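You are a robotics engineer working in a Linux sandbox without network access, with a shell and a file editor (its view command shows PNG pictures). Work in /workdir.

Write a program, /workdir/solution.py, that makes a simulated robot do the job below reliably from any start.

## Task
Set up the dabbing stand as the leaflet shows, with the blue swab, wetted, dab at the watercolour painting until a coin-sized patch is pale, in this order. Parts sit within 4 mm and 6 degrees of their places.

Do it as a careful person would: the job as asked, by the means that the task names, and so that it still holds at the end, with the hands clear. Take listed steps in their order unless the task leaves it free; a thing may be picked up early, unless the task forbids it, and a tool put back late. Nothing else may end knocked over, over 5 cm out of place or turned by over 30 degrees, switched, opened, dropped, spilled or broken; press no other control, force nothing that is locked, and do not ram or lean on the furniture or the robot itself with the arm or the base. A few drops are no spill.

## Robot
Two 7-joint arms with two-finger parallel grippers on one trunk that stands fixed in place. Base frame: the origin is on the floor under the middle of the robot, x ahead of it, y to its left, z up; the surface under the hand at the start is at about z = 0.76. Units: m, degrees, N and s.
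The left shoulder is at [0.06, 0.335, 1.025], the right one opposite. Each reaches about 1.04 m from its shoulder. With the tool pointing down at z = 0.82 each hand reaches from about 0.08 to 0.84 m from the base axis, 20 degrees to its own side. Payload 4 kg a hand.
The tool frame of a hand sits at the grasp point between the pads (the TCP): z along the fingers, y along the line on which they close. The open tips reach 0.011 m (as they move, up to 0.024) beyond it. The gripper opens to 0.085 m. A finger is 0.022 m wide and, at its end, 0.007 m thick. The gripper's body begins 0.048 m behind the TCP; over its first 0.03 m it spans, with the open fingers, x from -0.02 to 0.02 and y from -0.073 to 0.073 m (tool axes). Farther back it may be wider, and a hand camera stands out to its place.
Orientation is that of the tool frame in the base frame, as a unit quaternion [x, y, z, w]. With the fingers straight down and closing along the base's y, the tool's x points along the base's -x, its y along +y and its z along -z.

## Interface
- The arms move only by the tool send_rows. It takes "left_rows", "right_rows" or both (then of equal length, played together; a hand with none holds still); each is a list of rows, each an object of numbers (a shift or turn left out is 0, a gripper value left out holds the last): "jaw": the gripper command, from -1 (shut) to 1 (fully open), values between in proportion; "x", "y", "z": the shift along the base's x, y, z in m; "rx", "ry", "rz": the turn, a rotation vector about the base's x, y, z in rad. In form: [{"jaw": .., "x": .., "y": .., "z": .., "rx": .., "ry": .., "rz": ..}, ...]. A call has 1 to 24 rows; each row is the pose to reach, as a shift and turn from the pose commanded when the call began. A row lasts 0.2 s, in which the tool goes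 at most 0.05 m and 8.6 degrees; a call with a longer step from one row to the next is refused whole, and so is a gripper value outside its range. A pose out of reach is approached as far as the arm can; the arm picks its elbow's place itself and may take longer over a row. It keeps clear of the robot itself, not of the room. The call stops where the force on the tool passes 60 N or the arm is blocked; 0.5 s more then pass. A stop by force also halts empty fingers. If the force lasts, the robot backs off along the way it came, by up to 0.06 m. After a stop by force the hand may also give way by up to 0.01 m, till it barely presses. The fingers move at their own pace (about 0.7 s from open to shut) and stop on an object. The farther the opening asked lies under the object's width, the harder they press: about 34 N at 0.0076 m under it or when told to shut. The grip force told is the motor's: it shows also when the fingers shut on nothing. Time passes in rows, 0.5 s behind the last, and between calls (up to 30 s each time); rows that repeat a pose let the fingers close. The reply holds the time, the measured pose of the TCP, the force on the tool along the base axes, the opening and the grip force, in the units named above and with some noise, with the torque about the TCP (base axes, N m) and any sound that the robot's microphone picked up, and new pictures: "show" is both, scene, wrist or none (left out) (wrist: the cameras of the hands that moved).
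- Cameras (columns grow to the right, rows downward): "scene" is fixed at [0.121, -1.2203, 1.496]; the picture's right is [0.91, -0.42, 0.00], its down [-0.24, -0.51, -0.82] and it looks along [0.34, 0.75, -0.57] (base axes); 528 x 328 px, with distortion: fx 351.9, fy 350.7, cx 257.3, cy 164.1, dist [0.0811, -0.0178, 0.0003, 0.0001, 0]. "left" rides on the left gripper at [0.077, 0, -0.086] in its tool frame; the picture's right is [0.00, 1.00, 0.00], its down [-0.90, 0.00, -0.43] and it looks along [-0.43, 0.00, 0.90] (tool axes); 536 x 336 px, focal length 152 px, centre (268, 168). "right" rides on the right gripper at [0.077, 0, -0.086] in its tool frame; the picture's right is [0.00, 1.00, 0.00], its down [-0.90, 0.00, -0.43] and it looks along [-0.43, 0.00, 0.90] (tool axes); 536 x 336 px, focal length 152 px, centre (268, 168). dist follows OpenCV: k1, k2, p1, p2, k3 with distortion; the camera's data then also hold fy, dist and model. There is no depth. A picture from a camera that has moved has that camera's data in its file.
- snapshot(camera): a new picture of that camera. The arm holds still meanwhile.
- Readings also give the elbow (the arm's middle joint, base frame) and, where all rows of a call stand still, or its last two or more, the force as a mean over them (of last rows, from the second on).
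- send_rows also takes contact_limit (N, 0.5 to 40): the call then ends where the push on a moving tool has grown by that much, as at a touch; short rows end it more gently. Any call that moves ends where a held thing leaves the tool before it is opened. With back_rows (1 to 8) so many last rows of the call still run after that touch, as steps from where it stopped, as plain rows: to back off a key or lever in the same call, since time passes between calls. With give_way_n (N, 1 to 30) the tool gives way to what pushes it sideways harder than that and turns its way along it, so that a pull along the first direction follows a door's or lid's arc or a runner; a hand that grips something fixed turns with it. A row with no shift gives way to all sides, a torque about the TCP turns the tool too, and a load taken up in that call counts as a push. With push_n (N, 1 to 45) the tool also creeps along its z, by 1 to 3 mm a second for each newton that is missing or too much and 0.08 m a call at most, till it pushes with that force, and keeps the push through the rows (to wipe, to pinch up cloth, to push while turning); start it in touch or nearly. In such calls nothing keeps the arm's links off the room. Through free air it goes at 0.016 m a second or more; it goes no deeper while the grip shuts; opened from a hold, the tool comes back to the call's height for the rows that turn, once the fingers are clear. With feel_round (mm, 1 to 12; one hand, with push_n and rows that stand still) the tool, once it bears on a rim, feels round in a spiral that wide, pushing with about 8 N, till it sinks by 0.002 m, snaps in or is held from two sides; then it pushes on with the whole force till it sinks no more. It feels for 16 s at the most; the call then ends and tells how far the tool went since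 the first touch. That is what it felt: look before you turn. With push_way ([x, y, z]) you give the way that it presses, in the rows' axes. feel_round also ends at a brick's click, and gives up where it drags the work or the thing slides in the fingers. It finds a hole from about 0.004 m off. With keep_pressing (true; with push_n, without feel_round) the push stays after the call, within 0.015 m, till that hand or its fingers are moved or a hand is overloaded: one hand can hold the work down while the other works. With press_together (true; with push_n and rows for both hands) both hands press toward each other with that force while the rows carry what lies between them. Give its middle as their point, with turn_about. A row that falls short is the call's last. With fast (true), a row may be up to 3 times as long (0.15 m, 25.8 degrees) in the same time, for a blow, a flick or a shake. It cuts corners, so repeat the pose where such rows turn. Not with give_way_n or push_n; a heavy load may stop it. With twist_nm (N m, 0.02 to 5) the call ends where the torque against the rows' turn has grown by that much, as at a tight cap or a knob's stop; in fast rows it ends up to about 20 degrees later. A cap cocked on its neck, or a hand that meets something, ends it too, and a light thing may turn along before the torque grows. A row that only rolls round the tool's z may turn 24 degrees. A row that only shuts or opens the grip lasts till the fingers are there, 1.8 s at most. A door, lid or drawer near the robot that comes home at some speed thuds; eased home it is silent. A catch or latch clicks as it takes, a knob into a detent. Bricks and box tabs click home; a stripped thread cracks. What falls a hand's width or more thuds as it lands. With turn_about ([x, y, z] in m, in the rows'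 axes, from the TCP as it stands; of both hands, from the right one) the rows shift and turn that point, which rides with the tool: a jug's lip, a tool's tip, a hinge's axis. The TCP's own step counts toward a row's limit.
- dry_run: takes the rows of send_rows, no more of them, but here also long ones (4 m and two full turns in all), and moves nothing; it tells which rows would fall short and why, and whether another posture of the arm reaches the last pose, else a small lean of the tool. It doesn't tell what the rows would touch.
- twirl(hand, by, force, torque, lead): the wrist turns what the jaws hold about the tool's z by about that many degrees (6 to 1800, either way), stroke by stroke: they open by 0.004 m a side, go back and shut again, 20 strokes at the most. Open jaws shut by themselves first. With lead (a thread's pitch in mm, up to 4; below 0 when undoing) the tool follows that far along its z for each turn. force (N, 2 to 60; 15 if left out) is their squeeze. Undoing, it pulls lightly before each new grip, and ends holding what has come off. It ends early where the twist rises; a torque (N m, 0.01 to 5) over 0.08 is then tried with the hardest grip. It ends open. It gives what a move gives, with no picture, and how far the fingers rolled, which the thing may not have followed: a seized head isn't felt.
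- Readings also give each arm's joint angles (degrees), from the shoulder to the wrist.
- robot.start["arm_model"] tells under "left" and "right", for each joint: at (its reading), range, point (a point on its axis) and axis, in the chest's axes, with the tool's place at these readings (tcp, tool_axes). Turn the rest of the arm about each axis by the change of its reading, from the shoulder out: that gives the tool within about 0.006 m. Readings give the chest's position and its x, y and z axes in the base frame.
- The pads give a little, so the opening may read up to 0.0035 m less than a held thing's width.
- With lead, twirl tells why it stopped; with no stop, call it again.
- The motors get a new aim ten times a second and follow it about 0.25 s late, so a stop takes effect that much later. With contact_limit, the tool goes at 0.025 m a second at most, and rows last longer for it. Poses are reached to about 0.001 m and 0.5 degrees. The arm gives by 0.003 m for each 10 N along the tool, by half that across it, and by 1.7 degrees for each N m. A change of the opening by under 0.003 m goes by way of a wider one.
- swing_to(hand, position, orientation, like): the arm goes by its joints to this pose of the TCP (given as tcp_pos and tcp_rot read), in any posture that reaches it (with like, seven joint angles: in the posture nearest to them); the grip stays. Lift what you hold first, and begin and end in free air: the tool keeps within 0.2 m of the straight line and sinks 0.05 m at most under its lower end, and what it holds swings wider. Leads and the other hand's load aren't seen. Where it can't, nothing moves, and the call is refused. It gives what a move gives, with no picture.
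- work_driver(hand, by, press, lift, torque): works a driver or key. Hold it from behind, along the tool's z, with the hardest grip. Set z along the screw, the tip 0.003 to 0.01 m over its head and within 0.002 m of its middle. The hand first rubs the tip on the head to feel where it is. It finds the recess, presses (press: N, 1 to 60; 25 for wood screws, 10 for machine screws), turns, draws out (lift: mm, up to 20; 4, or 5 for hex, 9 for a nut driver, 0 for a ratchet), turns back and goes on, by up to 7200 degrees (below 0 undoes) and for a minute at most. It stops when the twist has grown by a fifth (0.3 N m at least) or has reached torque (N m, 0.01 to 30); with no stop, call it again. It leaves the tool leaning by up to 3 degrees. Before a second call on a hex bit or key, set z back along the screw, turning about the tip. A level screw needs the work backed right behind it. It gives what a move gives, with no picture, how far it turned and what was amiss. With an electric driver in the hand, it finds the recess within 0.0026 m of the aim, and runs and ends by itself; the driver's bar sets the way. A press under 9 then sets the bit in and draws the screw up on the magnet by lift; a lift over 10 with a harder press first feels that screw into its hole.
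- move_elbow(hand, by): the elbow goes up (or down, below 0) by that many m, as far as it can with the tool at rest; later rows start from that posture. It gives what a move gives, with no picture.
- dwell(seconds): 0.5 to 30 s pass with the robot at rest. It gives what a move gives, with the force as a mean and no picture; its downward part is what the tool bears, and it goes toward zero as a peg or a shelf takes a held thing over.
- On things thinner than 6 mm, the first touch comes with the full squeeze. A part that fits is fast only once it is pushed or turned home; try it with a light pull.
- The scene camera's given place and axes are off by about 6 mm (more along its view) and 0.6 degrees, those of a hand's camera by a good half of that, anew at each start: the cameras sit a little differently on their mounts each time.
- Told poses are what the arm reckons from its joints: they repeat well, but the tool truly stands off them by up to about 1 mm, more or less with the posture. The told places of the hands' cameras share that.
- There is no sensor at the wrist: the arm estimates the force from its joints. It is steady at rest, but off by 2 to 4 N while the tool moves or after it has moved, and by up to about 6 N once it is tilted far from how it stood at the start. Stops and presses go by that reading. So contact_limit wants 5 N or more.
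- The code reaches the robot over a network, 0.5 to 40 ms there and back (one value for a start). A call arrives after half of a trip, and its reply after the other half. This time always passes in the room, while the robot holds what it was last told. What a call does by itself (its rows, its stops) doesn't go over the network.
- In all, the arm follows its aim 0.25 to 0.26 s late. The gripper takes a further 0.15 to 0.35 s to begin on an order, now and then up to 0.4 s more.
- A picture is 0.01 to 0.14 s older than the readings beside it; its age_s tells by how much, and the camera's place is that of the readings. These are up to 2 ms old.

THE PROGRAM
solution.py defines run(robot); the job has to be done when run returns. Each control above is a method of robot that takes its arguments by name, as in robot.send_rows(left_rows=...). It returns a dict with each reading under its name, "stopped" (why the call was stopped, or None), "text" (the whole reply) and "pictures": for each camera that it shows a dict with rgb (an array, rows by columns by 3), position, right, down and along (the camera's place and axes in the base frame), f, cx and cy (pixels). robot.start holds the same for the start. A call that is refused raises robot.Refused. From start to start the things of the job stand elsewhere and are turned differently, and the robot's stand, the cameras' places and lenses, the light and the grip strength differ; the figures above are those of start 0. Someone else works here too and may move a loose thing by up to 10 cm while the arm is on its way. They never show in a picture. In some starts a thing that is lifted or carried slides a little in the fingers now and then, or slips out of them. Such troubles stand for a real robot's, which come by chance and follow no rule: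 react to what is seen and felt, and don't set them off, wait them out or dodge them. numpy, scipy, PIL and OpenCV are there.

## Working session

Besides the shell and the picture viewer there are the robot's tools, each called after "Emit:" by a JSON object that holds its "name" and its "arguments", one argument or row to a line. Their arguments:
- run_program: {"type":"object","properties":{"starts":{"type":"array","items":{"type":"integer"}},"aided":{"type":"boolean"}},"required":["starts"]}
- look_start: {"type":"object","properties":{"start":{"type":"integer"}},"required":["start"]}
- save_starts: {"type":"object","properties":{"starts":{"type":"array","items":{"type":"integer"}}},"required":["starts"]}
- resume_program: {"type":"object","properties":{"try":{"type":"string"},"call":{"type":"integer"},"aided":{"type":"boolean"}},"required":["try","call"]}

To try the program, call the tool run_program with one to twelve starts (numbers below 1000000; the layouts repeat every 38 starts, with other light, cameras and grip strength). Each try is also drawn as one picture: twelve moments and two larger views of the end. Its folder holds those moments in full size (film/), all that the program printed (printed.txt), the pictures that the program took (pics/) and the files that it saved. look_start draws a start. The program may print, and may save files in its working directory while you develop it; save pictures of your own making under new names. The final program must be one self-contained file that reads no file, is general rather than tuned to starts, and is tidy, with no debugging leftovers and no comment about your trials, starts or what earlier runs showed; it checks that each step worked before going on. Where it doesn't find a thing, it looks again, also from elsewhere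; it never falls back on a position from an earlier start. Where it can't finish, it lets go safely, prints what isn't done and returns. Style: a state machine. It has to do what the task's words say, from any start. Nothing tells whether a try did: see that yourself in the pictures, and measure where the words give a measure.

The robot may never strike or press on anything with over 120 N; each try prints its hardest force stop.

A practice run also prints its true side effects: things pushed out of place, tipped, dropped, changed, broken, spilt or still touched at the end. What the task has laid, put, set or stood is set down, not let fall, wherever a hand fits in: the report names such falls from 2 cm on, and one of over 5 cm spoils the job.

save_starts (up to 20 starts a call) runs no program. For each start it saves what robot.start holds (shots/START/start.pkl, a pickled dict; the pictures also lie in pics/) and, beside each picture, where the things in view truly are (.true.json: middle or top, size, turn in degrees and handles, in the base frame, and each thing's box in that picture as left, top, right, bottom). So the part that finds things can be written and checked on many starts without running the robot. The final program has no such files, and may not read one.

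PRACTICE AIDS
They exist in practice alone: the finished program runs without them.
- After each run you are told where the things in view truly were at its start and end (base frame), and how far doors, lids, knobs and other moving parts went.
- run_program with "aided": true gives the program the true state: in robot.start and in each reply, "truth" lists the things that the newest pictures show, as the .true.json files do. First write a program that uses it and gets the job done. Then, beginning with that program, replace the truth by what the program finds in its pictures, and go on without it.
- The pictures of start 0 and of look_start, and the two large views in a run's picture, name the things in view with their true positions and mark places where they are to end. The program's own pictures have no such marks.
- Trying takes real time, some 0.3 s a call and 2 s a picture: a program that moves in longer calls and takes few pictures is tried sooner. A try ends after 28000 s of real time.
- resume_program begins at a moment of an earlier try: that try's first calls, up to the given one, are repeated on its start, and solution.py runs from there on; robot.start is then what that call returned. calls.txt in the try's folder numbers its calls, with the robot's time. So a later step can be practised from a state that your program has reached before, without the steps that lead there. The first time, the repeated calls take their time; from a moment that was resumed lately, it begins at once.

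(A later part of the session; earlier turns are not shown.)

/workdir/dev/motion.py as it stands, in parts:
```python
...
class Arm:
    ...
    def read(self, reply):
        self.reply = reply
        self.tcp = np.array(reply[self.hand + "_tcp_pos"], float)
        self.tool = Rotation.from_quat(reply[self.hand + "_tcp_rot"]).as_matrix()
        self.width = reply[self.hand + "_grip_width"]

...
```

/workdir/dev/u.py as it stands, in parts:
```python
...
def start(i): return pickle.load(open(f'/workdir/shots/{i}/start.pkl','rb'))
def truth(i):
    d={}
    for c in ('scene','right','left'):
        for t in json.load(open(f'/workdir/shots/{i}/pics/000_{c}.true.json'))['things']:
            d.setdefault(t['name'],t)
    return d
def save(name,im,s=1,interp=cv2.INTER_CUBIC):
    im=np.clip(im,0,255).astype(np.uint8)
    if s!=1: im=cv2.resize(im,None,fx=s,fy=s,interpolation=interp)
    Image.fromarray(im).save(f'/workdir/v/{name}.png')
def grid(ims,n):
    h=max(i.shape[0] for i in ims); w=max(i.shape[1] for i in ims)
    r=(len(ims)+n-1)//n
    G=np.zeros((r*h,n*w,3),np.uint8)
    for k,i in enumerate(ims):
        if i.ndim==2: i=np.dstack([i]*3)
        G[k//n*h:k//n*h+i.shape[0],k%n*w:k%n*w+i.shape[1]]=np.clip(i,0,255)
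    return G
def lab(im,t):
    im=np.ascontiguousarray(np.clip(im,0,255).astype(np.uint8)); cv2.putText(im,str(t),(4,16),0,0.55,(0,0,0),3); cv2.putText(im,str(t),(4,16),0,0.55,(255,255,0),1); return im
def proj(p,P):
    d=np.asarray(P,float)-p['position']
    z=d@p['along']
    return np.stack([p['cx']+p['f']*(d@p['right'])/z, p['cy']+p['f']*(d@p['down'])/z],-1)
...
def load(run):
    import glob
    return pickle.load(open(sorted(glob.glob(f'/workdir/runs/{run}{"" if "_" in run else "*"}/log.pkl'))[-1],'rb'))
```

View /workdir/v/a.png

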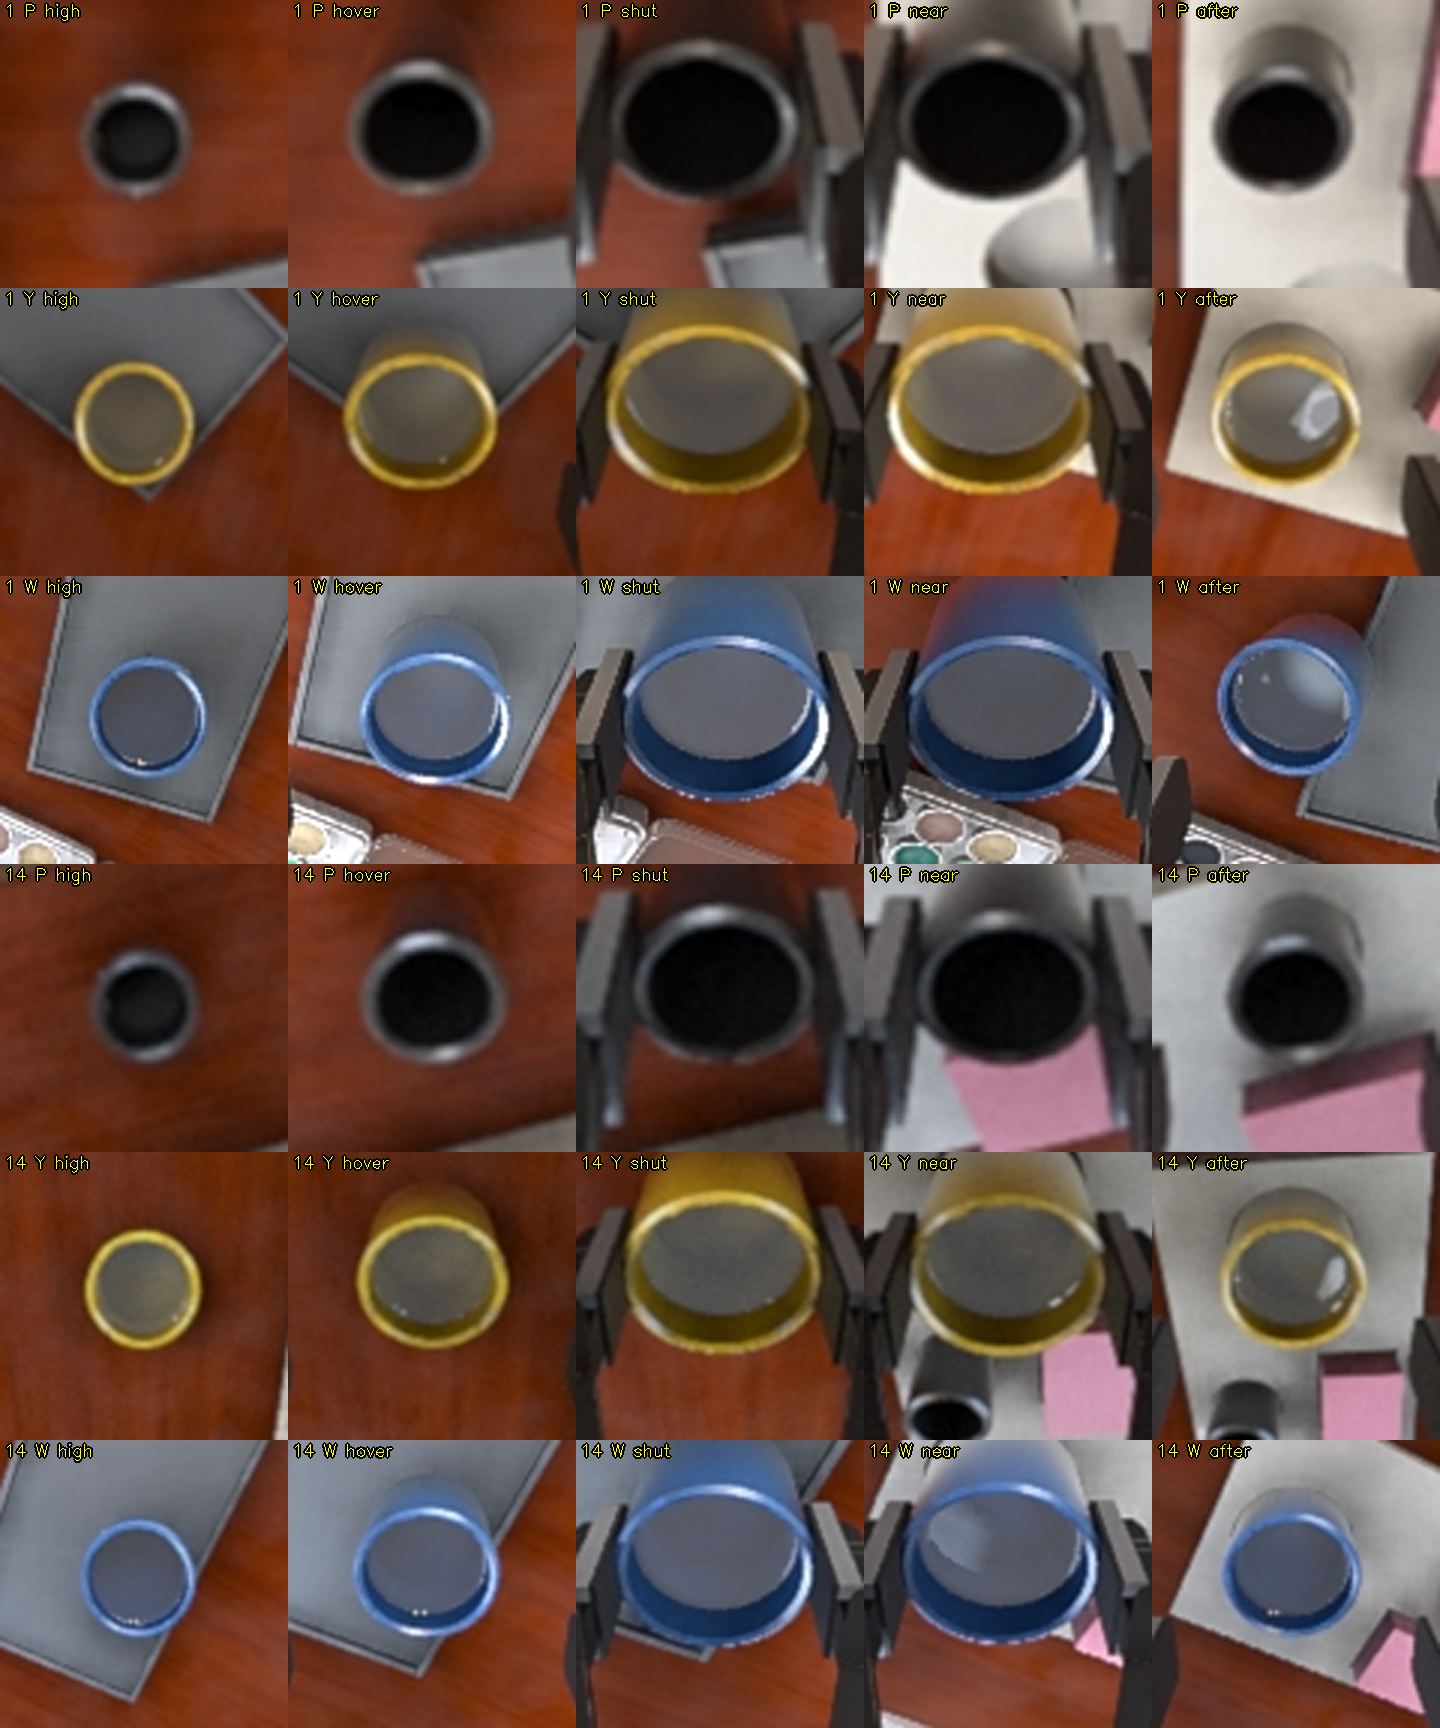

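```bash
cd /workdir/dev; cat > t4.py <<'E'
from u import *
import os
N={'B':'pink blotting block','P':'black swab pot','Y':'yellow rinse cup','W':'blue water cup','S':'stone dabbing stand','G':'yellow cup board'}
D={k:[] for k in list(N)+['T']}
for i in sorted(map(int,os.listdir('../shots'))):
    s=start(i); T=truth(i)
    for h in('left','right'):
        p=s['pictures'][h]; im=np.asarray(p['rgb']).astype(np.float32)
        tab=np.median(im[20:150,120:420].reshape(-1,3),0); D['T'].append(np.r_[tab,tab.max()])
        for k,n in N.items():
            if n not in T: continue
            t=T[n]; c=np.array([*t['centre'][:2],t['foot_top_z'][1]]); u_,v=proj(p,c)
            if not(110<u_<430 and 20<v<165): continue
            r={'B':.01,'P':.007,'Y':.0245,'W':.0245,'S':.052,'G':.03}[k]; a=np.linspace(0,6.28,40)
            best=None
            for dx in np.arange(-.012,.0121,.002):
              for dy in np.arange(-.012,.0121,.002):
                uv=proj(p,c+[dx,dy,0]+r*np.c_[np.cos(a),np.sin(a),0*a]).astype(np.float32)
                px=cv2.remap(im,uv[None,:,0],uv[None,:,1],1)[0]; sc={'B':(px@[1,-1.6,1]).mean(),'P':-px.mean(),'Y':(px@[0,1,-1]).mean(),'W':(px@[-1,0,1]).mean()}.get(k,-abs(dx)-abs(dy))
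                if best is None or sc>best[0]: best=(sc,np.median(px,0))
            D[k].append(np.r_[best[1],tab.max()])
np.set_printoptions(precision=2,suppress=True,linewidth=160)
for k,v in D.items():
    v=np.array(v)+4; q=lambda x:np.percentile(x,[0,10,50,90,100])
    print(k,len(v),'med',np.median(v[:,:3],0),'R/G',q(np.log(v[:,0]/v[:,1])),'B/G',q(np.log(v[:,2]/v[:,1])),'max/tab',q(v[:,:3].max(1)/v[:,3]),'G',q(v[:,1]))
E
python3 t4.py; python3 - <<'E'
from u import *
ims=[]
for st in (8,14):
  L=load(f'014_start{st}')
  for t,o in L:
    if t in('far','swab far','swab near','paint far'): ims.append(lab(np.asarray(list(o['pictures'].values())[0]['rgb']),t))
save('a',grid(ims,3))
E
```

```text
B 44 med [246.61 163.93 188.07] R/G [0.14 0.34 0.4  0.45 0.47] B/G [0.07 0.09 0.12 0.15 0.18] max/tab [1.58 1.8  1.91 2.03 2.11] G [127.37 150.47 163.93 182.77 226.19]
P 53 med [15.39 14.02 15.45] R/G [-0.05  0.02  0.12  0.19  0.34] B/G [-0.13 -0.06  0.05  0.16  0.2 ] max/tab [0.05 0.07 0.12 0.23 0.32] G [ 4.97  8.53 14.02 26.05 33.46]
Y 42 med [216.34 186.17 107.77] R/G [0.07 0.09 0.15 0.21 0.25] B/G [-0.79 -0.71 -0.54 -0.45 -0.34] max/tab [1.45 1.54 1.7  1.89 2.08] G [130.48 160.88 186.17 211.84 232.09]
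W 74 med [ 96.03 114.86 149.48] R/G [-0.41 -0.34 -0.17 -0.11 -0.06] B/G [0.2  0.23 0.28 0.39 0.46] max/tab [0.85 1.   1.19 1.37 1.46] G [ 63.43  89.91 114.86 136.4  154.11]
S 74 med [222.89 212.19 201.3 ] R/G [-0.01  0.01  0.05  0.09  0.14] B/G [-0.1  -0.07 -0.04 -0.    0.02] max/tab [1.46 1.66 1.76 1.84 1.95] G [168.62 184.99 212.19 240.12 258.48]
G 43 med [133.69 129.74 138.58] R/G [-0.08 -0.05  0.    0.05  0.11] B/G [-0.13  0.01  0.05  0.09  0.13] max/tab [0.87 0.94 1.1  1.24 1.3 ] G [ 97.41 109.16 129.74 149.31 165.89]
T 88 med [127.  59.  36.] R/G [0.11 0.7  0.79 0.86 0.93] B/G [-0.67 -0.62 -0.5  -0.35  0.06] max/tab [1. 1. 1. 1. 1.] G [ 46.   49.7  59.   68.3 118. ]
```

View /workdir/v/a.png

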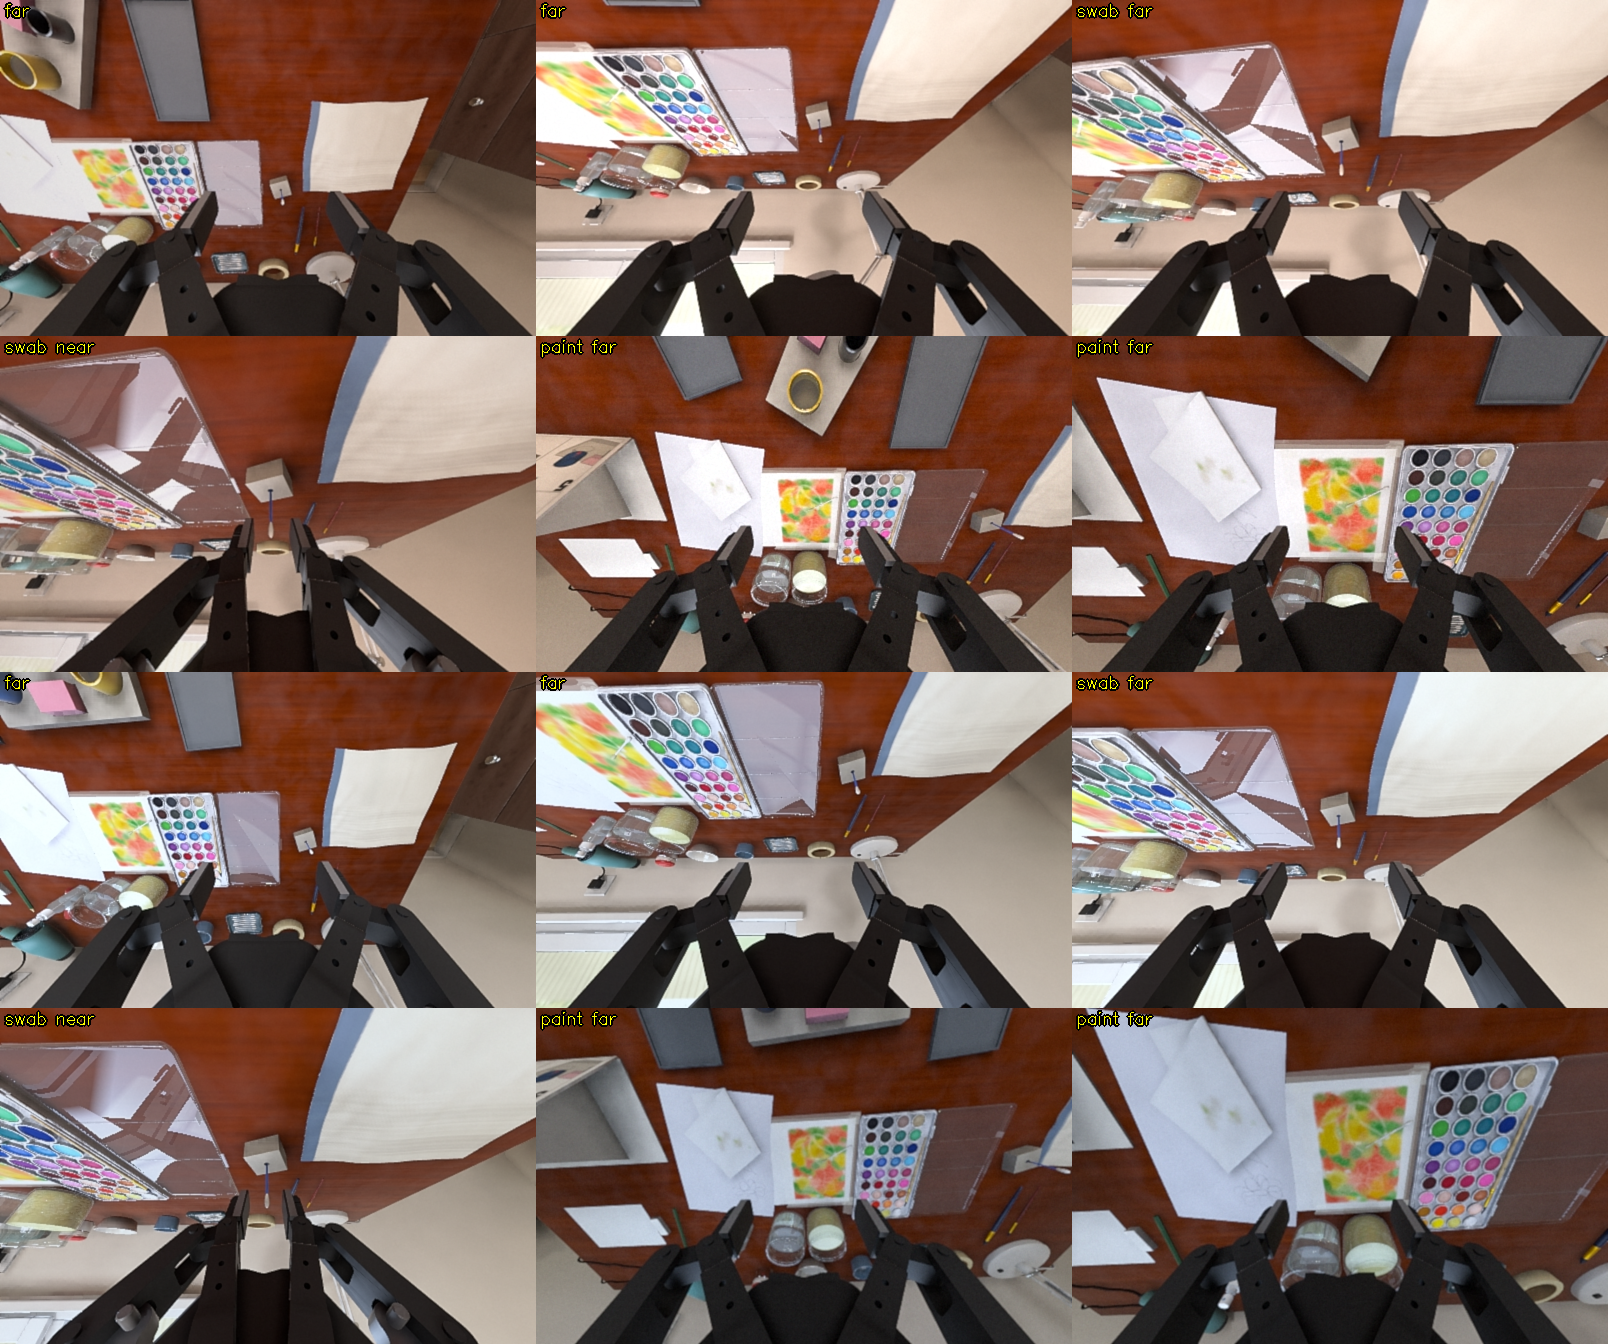

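```bash
cd /workdir/dev; cat > vis.py <<'E'
import math
from dataclasses import dataclass
from typing import Callable

import cv2
import numpy as np
from scipy.optimize import least_squares
from scipy.spatial.transform import Rotation

UP = np.array([0.0, 0.0, 1.0])
TABLE = 0.76


# ---------------------------------------------------------------- geometry

def turn(vector):
    return Rotation.from_rotvec(vector).as_matrix()


def about_z(degrees):
    cos, sin = math.cos(math.radians(degrees)), math.sin(math.radians(degrees))
    return np.array([[cos, -sin, 0.0], [sin, cos, 0.0], [0.0, 0.0, 1.0]])


def heading(degrees):
    return about_z(degrees)[:, 0]


def at_height(place, z):
    return np.array([place[0], place[1], z])


def apart(one, other):
    return math.hypot(one[0] - other[0], one[1] - other[1])


def wrapped(angle, period):
    return (angle + period / 2) % period - period / 2


def ramp(value, low, high):
    return np.clip((value - low) / (high - low), 0, 1)


def box_corners(xs, ys, zs):
    return np.array([(x, y, z) for x in xs for y in ys for z in zs])


def tip_reach(opening):
    """How far the fingertips reach beyond the TCP."""
    return 0.024 - 0.013 * (max(opening, 0.0) / 0.085) ** 2.5


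def circle(radius, count, middle=(0, 0)):
    """Points of a level outline, each with its outward normal."""
    normals = np.array([heading(360 * k / count) for k in range(count)])
    return np.hstack([normals * radius + [*middle, 0], normals])


def rectangle(length, width, gap, middle=(0, 0)):
    points = []
    for quarter in range(4):
        normal, along = heading(90 * quarter), heading(90 * quarter + 90)
        out, side = (width / 2, length / 2) if quarter % 2 else (length / 2, width / 2)
        for share in np.linspace(-1, 1, round(2 * side / gap)):
            points.append(np.r_[normal * out + along * share * (side - 0.003) + [*middle, 0], normal])
    return np.array(points)


def reversed_normals(outline):
    return outline * [1, 1, 1, -1, -1, -1]


# ---------------------------------------------------------------- what the things look like

def tints(rgb):
    logs = np.log(np.maximum(rgb, 0) + 0.02)
    return logs[..., 0] - logs[..., 1], logs[..., 2] - logs[..., 1]


def pink(rgb):
    red, blue = tints(rgb)
    return ramp(red, 0.1, 0.28) * ramp(red, 0.7, 0.55) * ramp(blue, -0.05, 0.05) * ramp(rgb[..., 0], 0.5, 0.8)


def black(rgb):
    return ramp(rgb.max(-1), 0.32, 0.12)


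def yellow(rgb):
    red, blue = tints(rgb)
    return ramp(red, 0.55, 0.3) * ramp(blue, -0.2, -0.5) * ramp(rgb[..., 1], 0.15, 0.4)


def blue(rgb):
    return ramp(tints(rgb)[1] - tints(rgb)[0], 0.1, 0.6) * ramp(rgb[..., 2], 0.1, 0.35)


def stone(rgb):
    return ramp(abs(tints(rgb)[0]), 0.45, 0.2) * np.minimum(rgb[..., 1] + 0.1, 1)


@dataclass(frozen=True, eq=False)
class Thing:
    """A thing, known by its top face. Its pose is that face's middle and turn: x, y, z, degrees."""
    name: str
    size: tuple
    colour: Callable
    tone: tuple
    outline: np.ndarray
    bore: float = 0.0
    hollow: bool = False

    @property
    def height(self):
        return self.size[2]

    def bulk(self, pose):
        """Points whose hull holds the thing."""
        if self.bore:
            rim = circle(self.size[0] / 2, 12)[:, :3]
            points = np.vstack([rim, rim - UP * self.height])
        else:
            points = box_corners((-0.5, 0.5), (-0.5, 0.5), (-1, 0)) * self.size
        return pose[:3] + points @ about_z(pose[3]).T

    def stencil(self, cell, yaw):
        """Where the thing's colour shows from above, and where it should not."""
        steps = np.arange(-(reach := math.ceil((math.hypot(*self.size[:2]) / 2 + 0.02) / cell)), reach + 1) * cell
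        local = np.stack(np.meshgrid(steps, steps, [0.0], indexing="ij"), -1)[:, :, 0] @ about_z(yaw)
        if self.bore:
            beyond = np.linalg.norm(local, axis=-1) - self.size[0] / 2
        else:
            beyond = np.maximum(abs(local[..., 0]) - self.size[0] / 2, abs(local[..., 1]) - self.size[1] / 2)
        inside, around = beyond < -0.002, (beyond > 0.003) & (beyond < 0.015)
        if self.hollow:
            inside, around = abs(beyond + 0.002) < 0.002, (around & (beyond < 0.009)) | (beyond < -0.009)
        return inside.astype(np.float32), around.astype(np.float32)


SEATS = {"pink block": (0.0, 0.027), "black pot": (0.0, -0.028),
         "yellow cup": (-0.085, 0.0), "blue cup": (0.085, 0.0)}
SEAT_DEPTH = 0.012

# Outline normals point from the side where the tone is high to the side where it is low.
BLOCK = Thing("pink block", (0.060, 0.036, 0.028), pink, (1, -1.6, 1), rectangle(0.060, 0.036, 0.003))
POT = Thing("black pot", (0.034, 0.034, 0.040), black, (0.4, 0.4, 0.4), reversed_normals(circle(0.014, 40)), 0.014)
YELLOW_CUP = Thing("yellow cup", (0.052, 0.052, 0.044), yellow, (0.5, 0.6, -0.5),
                   reversed_normals(circle(0.023, 56)), 0.023, True)
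BLUE_CUP = Thing("blue cup", (0.052, 0.052, 0.044), blue, (-0.3, 0, 1),
                 reversed_normals(circle(0.023, 56)), 0.023, True)
HOLDER = Thing("swab holder", (0.044, 0.044, 0.024), stone, (0, 0.5, 0.5), rectangle(0.044, 0.044, 0.003))
STAND = Thing("stand", (0.244, 0.112, 0.024), stone, (0, 0.5, 0.5), np.vstack([
    rectangle(0.244, 0.112, 0.005),
    reversed_normals(rectangle(0.062, 0.038, 0.005, SEATS["pink block"])),
    reversed_normals(circle(0.018, 22, SEATS["black pot"])),
    reversed_normals(circle(0.027, 32, SEATS["yellow cup"])),
    reversed_normals(circle(0.027, 32, SEATS["blue cup"]))]))
LEAFLET_ORDER = (BLOCK, POT, YELLOW_CUP, BLUE_CUP)


# ---------------------------------------------------------------- seeing

class View:
    """A hand camera's picture. The mount holds that camera's shift and turn from its told place."""

    def __init__(self, reply, hand, mount):
        picture = reply["pictures"][hand]
        self.told_place = np.array(picture["position"], float)
        self.told_axes = np.array([picture[axis] for axis in ("right", "down", "along")], float).T
        self.focal = picture["f"]
        self.middle = np.array([picture["cx"], picture["cy"]], float) - 0.5
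        self.tcp = np.array(reply[hand + "_tcp_pos"], float)
        self.tool = Rotation.from_quat(reply[hand + "_tcp_rot"]).as_matrix()
        self.set_mount(mount)
        rgb = np.asarray(picture["rgb"], np.float32)
        self.free = np.ones(rgb.shape[:2], np.uint8)
        self.hide_gripper(reply[hand + "_grip_width"])
        self.rgb = rgb / np.clip(np.percentile(rgb[self.free > 0].max(-1), 92), 140, 255)

    def set_mount(self, mount):
        self.place = self.told_place + self.told_axes @ mount[:3]
        self.axes = self.told_axes @ turn(mount[3:])

    def project(self, points):
        local = (points - self.place) @ self.axes
        return self.middle + self.focal * local[..., :2] / np.maximum(local[..., 2:], 0.005)

    def hide(self, points, margin=2):
        hull = cv2.convexHull(np.clip(self.project(points), -4000, 4000).round().astype(np.int32))
        cv2.fillConvexPoly(self.free, hull, 0)
        cv2.polylines(self.free, [hull], True, 0, 2 * margin + 1)

    def hide_gripper(self, opening):
        half, tip = opening / 2, tip_reach(opening)
        pieces = [box_corners((-0.03, 0.018), (-0.04, 0.04), (-0.075, -0.052))]
        for side in (-1, 1):
            pieces.append(box_corners((-0.011, 0.011), (side * half, side * (half + 0.008)), (tip - 0.04, tip)))
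            pieces.append(np.vstack([
                box_corners((-0.014, 0.014), (side * (half + 0.005), side * (half + 0.014)), (tip - 0.022,)),
                box_corners((-0.02, 0.02), (side * (half + 0.005), side * (half + 0.03)), (tip - 0.045,)),
                box_corners((-0.02, 0.02), (side * 0.012, side * (0.05 + half / 2)), (-0.075,))]))
        for piece in pieces:
            self.hide(self.tcp + piece @ self.tool.T, 1)

    @staticmethod
    def sample(image, pixels, how=cv2.INTER_LINEAR):
        pixels = pixels.astype(np.float32)
        return cv2.remap(image, pixels[..., 0], pixels[..., 1], how, borderValue=0)

    def from_above(self, middle, reach, cell):
        """The level square round this point as a picture: its places, their colours, and which are in sight."""
        steps = np.arange(-round(reach / cell), round(reach / cell) + 1) * cell
        places = middle + np.stack(np.meshgrid(steps, steps, [0.0], indexing="ij"), -1)[:, :, 0]
        pixels = self.project(places)
        return places, self.sample(self.rgb, pixels), self.sample(self.free, pixels, cv2.INTER_NEAREST) > 0


def search(view, thing, near, reach, foot=TABLE + 0.003, count=1):
    """The poses where the thing's colour and shape match best, each with its score."""
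    cell = 0.004 if thing is STAND else 0.002
    places, rgb, seen = view.from_above(at_height(near, foot + thing.height), reach + thing.size[0], cell)
    seen = seen.astype(np.float32)
    colour = thing.colour(rgb).astype(np.float32) * seen
    yaws = [0] if thing.bore else range(0, 180, 6 if thing is STAND else 15)
    scores = []
    for yaw in yaws:
        means, in_sight = [], True
        for stencil, needed in zip(thing.stencil(cell, yaw), (0.7, 0.4)):
            weight = cv2.filter2D(seen, -1, stencil, borderType=cv2.BORDER_CONSTANT)
            means.append(cv2.filter2D(colour, -1, stencil, borderType=cv2.BORDER_CONSTANT) / np.maximum(weight, 1))
            in_sight = in_sight & (weight > needed * stencil.sum())
        scores.append((means[0] - means[1]) * in_sight)
    best = np.max(scores, 0) * (np.linalg.norm(places[..., :2] - near[:2], axis=-1) <= reach)
    found = []
    for _ in range(count):
        peak = np.unravel_index(best.argmax(), best.shape)
        found.append((float(best[peak]), np.r_[places[peak], yaws[int(np.argmax([s[peak] for s in scores]))]]))
        best = best * (np.linalg.norm(places - places[peak], axis=-1) > thing.size[0])
    return found


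def outline_pixels(view, outline, pose):
    placed = outline.reshape(-1, 2, 3) @ about_z(pose[3]).T
    return view.project(placed[:, 0] + pose[:3]), placed


def edges(view, thing, pose, reach):
    """Where the picture has an edge next to each point of the thing's outline."""
    pixels, placed = outline_pixels(view, thing.outline, pose)
    tangents = view.project(placed[:, 0] + pose[:3] + 1e-4 * np.cross(UP, placed[:, 1])) - pixels
    normals = tangents[:, ::-1] * [-1, 1] / np.maximum(np.linalg.norm(tangents, axis=1, keepdims=True), 1e-9)
    steps = np.arange(-reach - 0.75, reach + 0.76, 0.25)
    probes = pixels[:, None] + steps[None, :, None] * normals[:, None]
    tone = view.sample(view.rgb @ np.float32(thing.tone), probes, cv2.INTER_CUBIC)
    clear = view.sample(view.free, probes, cv2.INTER_NEAREST) > 0
    fall = (tone[:, :-4] - tone[:, 4:]) * (clear[:, :-4] & clear[:, 4:])
    peak, each = fall[:, 1:-1].argmax(1) + 1, np.arange(len(pixels))
    before, top, after = fall[each, peak - 1], fall[each, peak], fall[each, peak + 1]
    shift = steps[peak + 2] + 0.125 * (before - after) / np.minimum(before - 2 * top + after, -1e-6)
    visible = clear[:, abs(steps) <= 1.5].all(1)
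    sharp = visible & (top > 0.02) & (top >= before) & (top >= after)
    return pixels + shift[:, None] * normals, normals, sharp, visible


@dataclass
class Fit:
    pose: np.ndarray
    blur: float
    mount: np.ndarray
    match: float
    visible: float

    @property
    def good(self):
        return self.match > 0.6 and self.visible > 0.35


def fit(views, thing, pose, leeway=(0.05, 0.05, 0.004, 20), reaches=(6, 3, 1.5), blur=None, mount=None):
    """Lays the thing's outline on the edges in the views; given a mount, it fits the camera's too."""
    start = np.r_[pose, blur or 0.0, np.zeros(6) if mount is None else mount]
    spread = np.r_[leeway[:3], 0 if thing.bore else leeway[3], 0.5 * (blur is None),
                   np.repeat([0.008, 0.015], 3) * (mount is not None)]
    free, guess = spread > 0, np.zeros(np.count_nonzero(spread))

    def unpack(unknowns):
        values = start.copy()
        values[free] += unknowns * spread[free]
        for view in views if mount is not None else ():
            view.set_mount(values[5:])
        return values

    def misses(unknowns):
        values = unpack(unknowns)
        return np.concatenate([
            (((outline_pixels(view, thing.outline, values)[0] - pixels) * normals).sum(1) + values[4])[sharp]
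            for view, (pixels, normals, sharp, _) in zip(views, found)])

    for reach in reaches:
        found = [edges(view, thing, unpack(guess), reach) for view in views]
        guess = least_squares(lambda unknowns: np.r_[misses(unknowns), 0.4 * unknowns], guess,
                              loss="cauchy", f_scale=max(0.3, reach / 5), max_nfev=25).x
    values = unpack(guess)
    found = [edges(view, thing, values, 3) for view in views]
    hits = np.split(abs(misses(guess)) < 0.8, np.cumsum([each[2].sum() for each in found])[:-1])
    return Fit(values[:4], values[4], values[5:],
               min(hit.sum() / max(each[3].sum(), 1) for hit, each in zip(hits, found)),
               min(each[3].mean() for each in found))
E
cat > t5.py <<'E'
from u import *
from vis import *
import os,time
N={BLOCK:'pink blotting block',POT:'black swab pot',YELLOW_CUP:'yellow rinse cup',BLUE_CUP:'blue water cup',STAND:'stone dabbing stand'}
R={k:[] for k in N}; t0=time.time()
for i in sorted(map(int,os.listdir('../shots'))):
    s=start(i); T=truth(i)
    for h in('left','right'):
        v=View(s,h,np.zeros(6))
        for k,n in N.items():
            t=T[n]; c=np.array([*t['centre'][:2],t['foot_top_z'][1]])
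            px=v.project(k.bulk(np.r_[c,t['yaw']])); vis=v.sample(v.free,px[None],0).min()>0
            f=search(v,k,np.array([.36,-.05,0]),.6,count=3); f=[x for x in f if x[1][0]<.6] 
            good=[x for x in f if apart(x[1],c)<.03]; bad=[x for x in f if apart(x[1],c)>=.06]
            R[k].append((i,h,vis,good[0][0] if good else 0,apart(good[0][1],c) if good else 0,bad[0][0] if bad else 0,bad[0][1] if bad else None,abs(c[1]-v.place[1])))
print(time.time()-t0)
np.set_printoptions(precision=2,suppress=True,linewidth=160)
for k,r in R.items():
    V=[x for x in r if x[2] and x[7]<.33]
    print(k.name,len(V),'true',np.percentile([x[3] for x in V],[0,5,50]),'err',np.percentile([x[4]*1e3 for x in V],[50,100]),'false',np.percentile([x[5] for x in r],[50,95,100]))
    for x in V:
        if x[3]<x[5]*1.3: print('   ',x)
E
python3 t5.py
```

```text
249.09664392471313
pink block 43 true [0.15 0.93 1.  ] err [ 4.47 13.04] false [0.   0.09 0.22]
black pot 53 true [0.39 0.53 0.69] err [ 5.   13.15] false [0.33 0.64 0.7 ]
    (6, 'left', np.True_, 0.636908233165741, 0.006403124237432854, 0.6785998344421387, array([0.21, 0.05, 0.8 , 0.  ]), np.float64(0.016200000000000006))
    (7, 'left', np.True_, 0.5177043676376343, 0.009055385138137424, 0.44947361946105957, array([0.21, 0.03, 0.8 , 0.  ]), np.float64(0.242))
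    (7, 'right', np.True_, 0.7436623573303223, 0.003162277660168382, 0.5957685708999634, array([ 0.26, -0.19,  0.8 ,  0.  ]), np.float64(0.08339999999999997))
    (11, 'right', np.True_, 0.7848816514015198, 0.002828427124746173, 0.6098560094833374, array([0.2 , 0.01, 0.8 , 0.  ]), np.float64(0.1498))
    (14, 'left', np.True_, 0.6073488593101501, 0.008062257748298544, 0.642315685749054, array([0.21, 0.1 , 0.8 , 0.  ]), np.float64(0.3018))
    (16, 'right', np.True_, 0.6845909953117371, 0.005385164807134457, 0.6095916032791138, array([ 0.21, -0.11,  0.8 ,  0.  ]), np.float64(0.298))
    (17, 'left', np.True_, 0.7008550763130188, 0.0028284271247461927, 0.6691321134567261, array([0.27, 0.22, 0.8 , 0.  ]), np.float64(0.07600000000000001))
    (19, 'left', np.True_, 0.6664835214614868, 0.006403124237432854, 0.5967463254928589, array([0.2 , 0.42, 0.8 , 0.  ]), np.float64(0.26339999999999997))
    (20, 'left', np.True_, 0.5077062845230103, 0.0014142135623731158, 0.408522367477417, array([0.27, 0.15, 0.8 , 0.  ]), np.float64(0.02730000000000002))
    (21, 'right', np.True_, 0.3911741375923157, 0.0010000000000000009, 0.6150749921798706, array([ 0.26, -0.2 ,  0.8 ,  0.  ]), np.float64(0.0040000000000000036))
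    (24, 'left', np.True_, 0.6486152410507202, 0.005000000000000018, 0.563236653804779, array([0.22, 0.06, 0.8 , 0.  ]), np.float64(0.009200000000000014))
    (27, 'left', np.True_, 0.5310764908790588, 0.0031622776601683646, 0.42205142974853516, array([0.26, 0.16, 0.8 , 0.  ]), np.float64(0.0407))
    (28, 'left', np.True_, 0.6939180493354797, 0.0036055512754639926, 0.6256064772605896, array([0.26, 0.16, 0.8 , 0.  ]), np.float64(0.20350000000000001))
    (30, 'left', np.True_, 0.6903718709945679, 0.0040000000000000036, 0.6385600566864014, array([0.26, 0.06, 0.8 , 0.  ]), np.float64(0.2727))
    (36, 'left', np.True_, 0.5593380928039551, 0.008062257748298557, 0.4730597138404846, array([0.2 , 0.38, 0.8 , 0.  ]), np.float64(0.2974))
    (36, 'right', np.True_, 0.7982760071754456, 0.006082762530298225, 0.6304244995117188, array([ 0.26, -0.21,  0.8 ,  0.  ]), np.float64(0.15549999999999997))
yellow cup 41 true [0.59 0.62 0.75] err [ 5.   12.73] false [0.   0.3  0.32]
blue cup 73 true [0.37 0.47 0.59] err [ 4.24 15.3 ] false [0.   0.18 0.2 ]
stand 63 true [0.64 0.66 0.85] err [ 5.   14.87] false [0.58 0.67 0.83]
    (0, 'left', np.True_, 0.7464181184768677, 0.00509901951359279, 0.6314066648483276, array([ 0.58,  0.43,  0.79, 90.  ]), np.float64(0.2329))
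    (8, 'left', np.True_, 0.7662613391876221, 0.003605551275463981, 0.6318389773368835, array([ 0.58,  0.44,  0.79, 96.  ]), np.float64(0.3227))
    (13, 'left', np.True_, 0.8893787264823914, 0.0030000000000000027, 0.6988746523857117, array([ 0.58,  0.49,  0.79, 90.  ]), np.float64(0.3223))
    (16, 'left', np.True_, 0.6393290758132935, 0.0070710678118654675, 0.5328257083892822, array([ 0.54,  0.49,  0.79, 90.  ]), np.float64(0.3228))
    (20, 'left', np.True_, 0.8273429870605469, 0.011045361017187257, 0.643304169178009, array([  0.58,  -0.4 ,   0.79, 174.  ]), np.float64(0.3113))
    (24, 'left', np.True_, 0.7678515911102295, 0.003162277660168382, 0.6171306371688843, array([ 0.54,  0.39,  0.79, 90.  ]), np.float64(0.2972))
    (29, 'left', np.True_, 0.7175142168998718, 0.006708203932499375, 0.6048088669776917, array([ 0.53,  0.49,  0.79, 90.  ]), np.float64(0.30110000000000003))
    (38, 'left', np.True_, 0.6848853826522827, 0.0022360679774997916, 0.6464599967002869, array([ 0.58,  0.45,  0.79, 96.  ]), np.float64(0.30269999999999997))
    (114, 'left', np.True_, 0.6595965027809143, 0.005385164807134509, 0.6333571672439575, array([ 0.59,  0.44,  0.79, 90.  ]), np.float64(0.29159999999999997))
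    (152, 'left', np.True_, 0.7443215250968933, 0.0036055512754639926, 0.6525463461875916, array([ 0.58,  0.42,  0.79, 90.  ]), np.float64(0.2415))
    (152, 'right', np.True_, 0.7709603905677795, 0.009219544457292896, 0.6141811609268188, array([ 0.57,  0.41,  0.79, 90.  ]), np.float64(0.09819999999999998))
    (190, 'left', np.True_, 0.6535294055938721, 0.0022360679774997916, 0.6686176657676697, array([ 0.59,  0.44,  0.79, 90.  ]), np.float64(0.3179))
    (228, 'left', np.True_, 0.7424861788749695, 0.014866068747318505, 0.6614744067192078, array([ 0.58,  0.43,  0.79, 90.  ]), np.float64(0.2622))
```

```bash
cd /workdir/dev; python3 - <<'E'
s=open('vis.py').read()
old=s[s.index("    def stencil(self"):s.index("SEATS = ")]
new='''    def stencils(self, cell, yaw):
        """Where the thing's colour shows from above, then the halves of its surround, where it should not."""
        local = square(math.hypot(*self.size[:2]) / 2 + 0.02, cell) @ about_z(yaw)
        if self.bore:
            beyond = np.linalg.norm(local, axis=-1) - self.size[0] / 2
        else:
            beyond = np.maximum(abs(local[..., 0]) - self.size[0] / 2, abs(local[..., 1]) - self.size[1] / 2)
        inside, around = beyond < -0.002, (beyond > 0.003) & (beyond < 0.015)
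        if self.hollow:
            inside, around = abs(beyond + 0.002) < 0.002, (around & (beyond < 0.009)) | (beyond < -0.009)
        halves = [around & (side * local[..., axis] > 0) for axis in (0, 1) for side in (-1, 1)]
        return np.float32([inside, *halves])


'''
s=s.replace(old,new)
s=s.replace('''def tip_reach(''','''def square(reach, cell):
    """A level grid of points round the origin, with x down its rows and y along them."""
    steps = np.arange(-round(reach / cell), round(reach / cell) + 1) * cell
    return np.stack(np.meshgrid(steps, steps, [0.0], indexing="ij"), -1)[:, :, 0]


def tip_reach(''')
s=s.replace('''        steps = np.arange(-round(reach / cell), round(reach / cell) + 1) * cell
        places = middle + np.stack(np.meshgrid(steps, steps, [0.0], indexing="ij"), -1)[:, :, 0]
''','''        places = middle + square(reach, cell)
''')
s=s.replace('cell = 0.004 if thing is STAND','cell = 0.006 if thing is STAND')
s=s.replace('for stencil, needed in zip(thing.stencil(cell, yaw), (0.7, 0.4)):','for stencil, needed in zip(thing.stencils(cell, yaw), (0.7, 0.3, 0.3, 0.3, 0.3)):')
s=s.replace('scores.append((means[0] - means[1]) * in_sight)','scores.append((means[0] - np.max(means[1:], 0)) * in_sight)')
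open('vis.py','w').write(s)
E
python3 t5.py
cat > t6.py <<'E'
from u import *
from vis import *
import time,sys
np.set_printoptions(precision=1,suppress=True,linewidth=170,sign=' ')
N={'B':(BLOCK,'pink blotting block'),'P':(POT,'black swab pot'),'Y':(YELLOW_CUP,'yellow rinse cup'),'W':(BLUE_CUP,'blue water cup')}
def tp(o,n):
    t=[t for t in o['truth'] if t['name']==n][0]; return np.array([*t['centre'][:2],t['foot_top_z'][1],t['yaw']])
def show(f,tr): return '%s b%5.2f m%.2f v%.2f'%(np.r_[(f.pose-tr)[:3]*1e3,wrapped(f.pose[3]-tr[3],180)],f.blur,f.match,f.visible)
for st in (1,8,14):
    L=load(f'014_start{st}'); M={}
    for h in('right','left'):
        O=[o for t,o in L if t=='cal' and h in o['pictures']]; V=[View(o,h,np.zeros(6)) for o in O]; tr=tp(O[0],'stone dabbing stand')
        t0=time.time(); sc,p=search(V[0],STAND,tr[:3],.1)[0]
        F=[fit(V[:1],STAND,p+[0,0,0,k],reaches=(8,4,2)) for k in(0,180)]; f=max(F,key=lambda f:f.match)
        f=fit(V,STAND,at_height(f.pose,.784).tolist()+[f.pose[3]],leeway=(.05,.05,.002,20),reaches=(10,5,2.5,1.5),mount=np.zeros(6)); M[h]=f.mount
        print(st,h,[round(x.match,2) for x in F],show(f,tr),f.mount[:3]*1e3,np.degrees(f.mount[3:]),'%.1fs'%(time.time()-t0))
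    for s,(k,n) in N.items():
        O={t[2:]:o for t,o in L if t.startswith(s+' ')}; h=list(O['high']['pictures'])[0]; V={t:View(o,h,M[h]) for t,o in O.items()}
        tr=tp(O['hover'],n); sc,p=search(V['high'],k,tr[:3],.1)[0]; f=fit([V['high']],k,p); f2=fit([V['high'],V['hover']],k,f.pose)
        print('  ',s,'%.2f'%sc,'high',show(f,tr),'| two',show(f2,tr))
        p=f2.pose; last=V['open']
        out=[]
        for t in('shut','lift','over','near'):
            v=V[t]; p=p+np.r_[v.tcp-last.tcp,0]; 
            if s=='B': p[3]=math.degrees(math.atan2(-v.tool[1,0],-v.tool[0,0]))
            f=fit([v],k,p,leeway=(.01,.01,.0002 if t=='shut' else .01,5),blur=None if t=='shut' else b,reaches=(6,3,1.5)); b=f.blur; p=f.pose; last=v
            out.append('%s %s m%.2f v%.2f'%(t,(p[:3]-v.tcp)@v.tool*1e3,f.match,f.visible))
        print('       b%.2f'%b,' '.join(out))
E
python3 t6.py
```

```text
434.41881585121155
pink block 43 true [0.13 0.93 0.99] err [ 4.47 13.04] false [0.   0.09 0.16]
black pot 53 true [0.39 0.49 0.66] err [ 5.  13.6] false [0.17 0.4  0.51]
    (7, 'left', np.True_, 0.4695577025413513, 0.01104536101718727, 0.42949378490448, array([0.21, 0.03, 0.8 , 0.  ]), np.float64(0.242))
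    (14, 'left', np.True_, 0.5110275745391846, 0.008062257748298544, 0.5080105662345886, array([0.21, 0.11, 0.8 , 0.  ]), np.float64(0.3018))
    (16, 'right', np.True_, 0.5801417827606201, 0.004999999999999949, 0.5001791715621948, array([ 0.21, -0.12,  0.8 ,  0.  ]), np.float64(0.298))
    (21, 'right', np.True_, 0.3909260630607605, 0.0010000000000000009, 0.38533300161361694, array([ 0.26, -0.21,  0.8 ,  0.  ]), np.float64(0.0040000000000000036))
yellow cup 41 true [0.55 0.59 0.73] err [ 5.1  12.73] false [0.   0.15 0.18]
blue cup 73 true [0.23 0.39 0.51] err [ 4.24 15.3 ] false [0.   0.14 0.17]
stand 63 true [0.51 0.59 0.8 ] err [ 4.47 14.87] false [0.37 0.48 0.7 ]
1 right [np.float64(0.78), np.float64(1.0)] [-0.1  0.9 -1.4  1.3] b 0.35 m0.99 v0.93 [ 1.5  2.5 -0.6] [ 0.2  0.8 -0.6] 0.5s
1 left [np.float64(0.78), np.float64(1.0)] [-0.9  0.2  0.2  0.9] b 0.13 m0.96 v0.93 [-1.6 -2.2  0. ] [-0.2  0.1 -0.6] 0.5s
   B 1.00 high [-1.3  0.5  3.8  0.5] b 0.14 m1.00 v1.00 | two [-0.1  0.3 -0.9  0.5] b 0.24 m0.91 v1.00
       b-0.39 shut [-0.3 -0.4 11.8] m0.90 v0.48 lift [-0.6 -0.4 12.6] m0.87 v0.48 over [-1.   0.3 13. ] m0.88 v0.50 near [-0.7  0.1 12.2] m0.91 v0.52
   P 0.70 high [ -0.1   0.6   2.3 -70. ] b 0.67 m1.00 v1.00 | two [  0.3   0.7  -0.7 -70. ] b 0.58 m0.85 v1.00
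       b-0.22 shut [-0.4 -1.5  5.1] m0.85 v0.68 lift [-0.6 -0.4  4.3] m0.81 v0.68 over [ 0.6 -0.8  2.8] m0.81 v0.65 near [ 1.5 -0.3  1.8] m0.85 v0.65
   Y 0.89 high [ -0.2  -0.5  -3.7 -83. ] b 0.15 m1.00 v1.00 | two [ -0.1  -0.   -1.  -83. ] b 0.36 m0.98 v1.00
       b0.15 shut [-0.2 -0.2  1.1] m0.87 v0.70 lift [-0.1 -0.2  1.5] m0.87 v0.70 over [-1.3 -0.5  2.1] m0.88 v0.71 near [-0.7 -0.8  2.2] m0.85 v0.71
   W 0.69 high [-0.2  0.  -2.7 77. ] b-0.09 m0.98 v1.00 | two [-0.7 -0.3  0.7 77. ] b 0.17 m0.98 v1.00
       b0.00 shut [ 1.7  0.1 -0.5] m0.79 v0.68 lift [ 1.2 -0.1 -0.5] m0.79 v0.70 over [ 4.2 -0.6 -5.5] m0.77 v0.62 near [ 1.2 -0.  -0.6] m0.87 v0.70
8 right [np.float64(1.0), np.float64(0.79)] [ 0.1  0.4  0.2  0. ] b 0.18 m1.00 v0.93 [ 0.5  3.1 -1.4] [-0.  -0.7  0.1] 0.5s
8 left [np.float64(1.0), np.float64(0.78)] [ 0.4 -0.2  0.  -0. ] b 0.22 m1.00 v0.93 [-3.4  2.4  3.8] [-0.   0.   0.3] 0.6s
   B 1.00 high [ 0.2  0.9 -2.6 -0. ] b 0.37 m1.00 v1.00 | two [ 0.2  1.2  0.6  0. ] b 0.11 m1.00 v1.00
       b0.04 shut [ 0.2  0.6  9.9] m1.00 v0.50 lift [  0.2   0.8  10. ] m1.00 v0.50 over [-1.2  0.1 15.2] m0.90 v0.48 near [-1.9  0.7 20.2] m0.76 v0.53
   P 0.71 high [-0.2  0.1  2.4 24. ] b 0.52 m0.97 v1.00 | two [ 0.3  0.4 -1.3 24. ] b 0.12 m0.90 v1.00
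       b-1.38 shut [-1.6 -0.2  6.3] m0.82 v0.70 lift [-1.6 -0.2  6. ] m0.82 v0.70 over [ 0.1  0.2  3.4] m0.88 v0.65 near [-0.8  0.   4.9] m0.82 v0.70
   Y 0.91 high [ 0.1  0.8  2.   5. ] b 0.34 m1.00 v1.00 | two [ 0.4  0.6  0.9  5. ] b 0.24 m0.91 v1.00
       b-0.06 shut [ 0.9  0.  -1. ] m0.76 v0.68 lift [ 0.7  0.3 -0.8] m0.76 v0.68 over [-0.6  0.3  0.3] m0.74 v0.68 near [-0.8  0.2  0.2] m0.74 v0.68
   W 0.66 high [  0.7   0.4  -3.1 -11. ] b-0.02 m1.00 v1.00 | two [  0.4   0.1  -0.7 -11. ] b 0.15 m0.88 v1.00
       b-0.42 shut [-0.   0.2  1.1] m0.90 v0.71 lift [-0.2  0.4  1.2] m0.75 v0.71 over [-0.8  0.5  1.4] m0.70 v0.71 near [-0.5  0.   2. ] m0.72 v0.70
14 right [np.float64(0.78), np.float64(1.0)] [ 0.6  0.8  0.3  0.2] b 0.32 m0.93 v0.94 [ 0.9  1.8 -5.4] [ 0.1 -0.1  0.4] 0.6s
14 left [np.float64(0.78), np.float64(1.0)] [ 0.8  0.8  1.   0.4] b 0.21 m0.98 v0.93 [ 2.5  2.8 -6.2] [ 0.1 -0.1  0.3] 0.5s
   B 1.00 high [ 0.5  0.1 -2.3  0.6] b 0.54 m1.00 v1.00 | two [ 0.4  0.3 -0.6  0.4] b 0.38 m1.00 v1.00
       b0.18 shut [-0.6  0.2 10.9] m0.97 v0.47 lift [-0.5  0.2 10.7] m0.97 v0.47 over [-1.4  1.  12.3] m0.91 v0.50 near [-1.2  0.6 11.8] m0.88 v0.50
   P 0.63 high [  0.3   0.8   2.5  52. ] b 0.69 m0.93 v1.00 | two [ 0.7  0.5 -0.4 52. ] b 0.50 m0.93 v1.00
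       b0.29 shut [-1.1  0.7  5.3] m0.78 v0.68 lift [ 4.1  0.5 -2.6] m0.96 v0.60 over [ 3.6  0.1 -1.5] m0.88 v0.62 near [ 4.5  0.6 -3.8] m1.00 v0.60
   Y 0.92 high [ -0.    1.3   1.9 -83. ] b 0.48 m1.00 v1.00 | two [  0.2   0.9  -0.8 -83. ] b 0.21 m0.98 v1.00
       b-0.06 shut [-0.6  0.3  1.4] m0.90 v0.70 lift [-0.2  0.4  1.1] m0.92 v0.70 over [ 0.2  0.1  0.8] m0.87 v0.70 near [-0.2  0.3  1.1] m0.92 v0.70
   W 0.68 high [ 0.4  0.4 -2.8 27. ] b-0.05 m1.00 v1.00 | two [-0.2  0.   1.5 27. ] b 0.24 m1.00 v1.00
       b0.00 shut [ 1.   0.6 -1. ] m0.97 v0.70 lift [ 0.6  0.3 -0.8] m0.74 v0.68 over [ 1.7 -0.3 -3. ] m0.78 v0.66 near [ 1.1  0.1 -1.6] m0.66 v0.68
```

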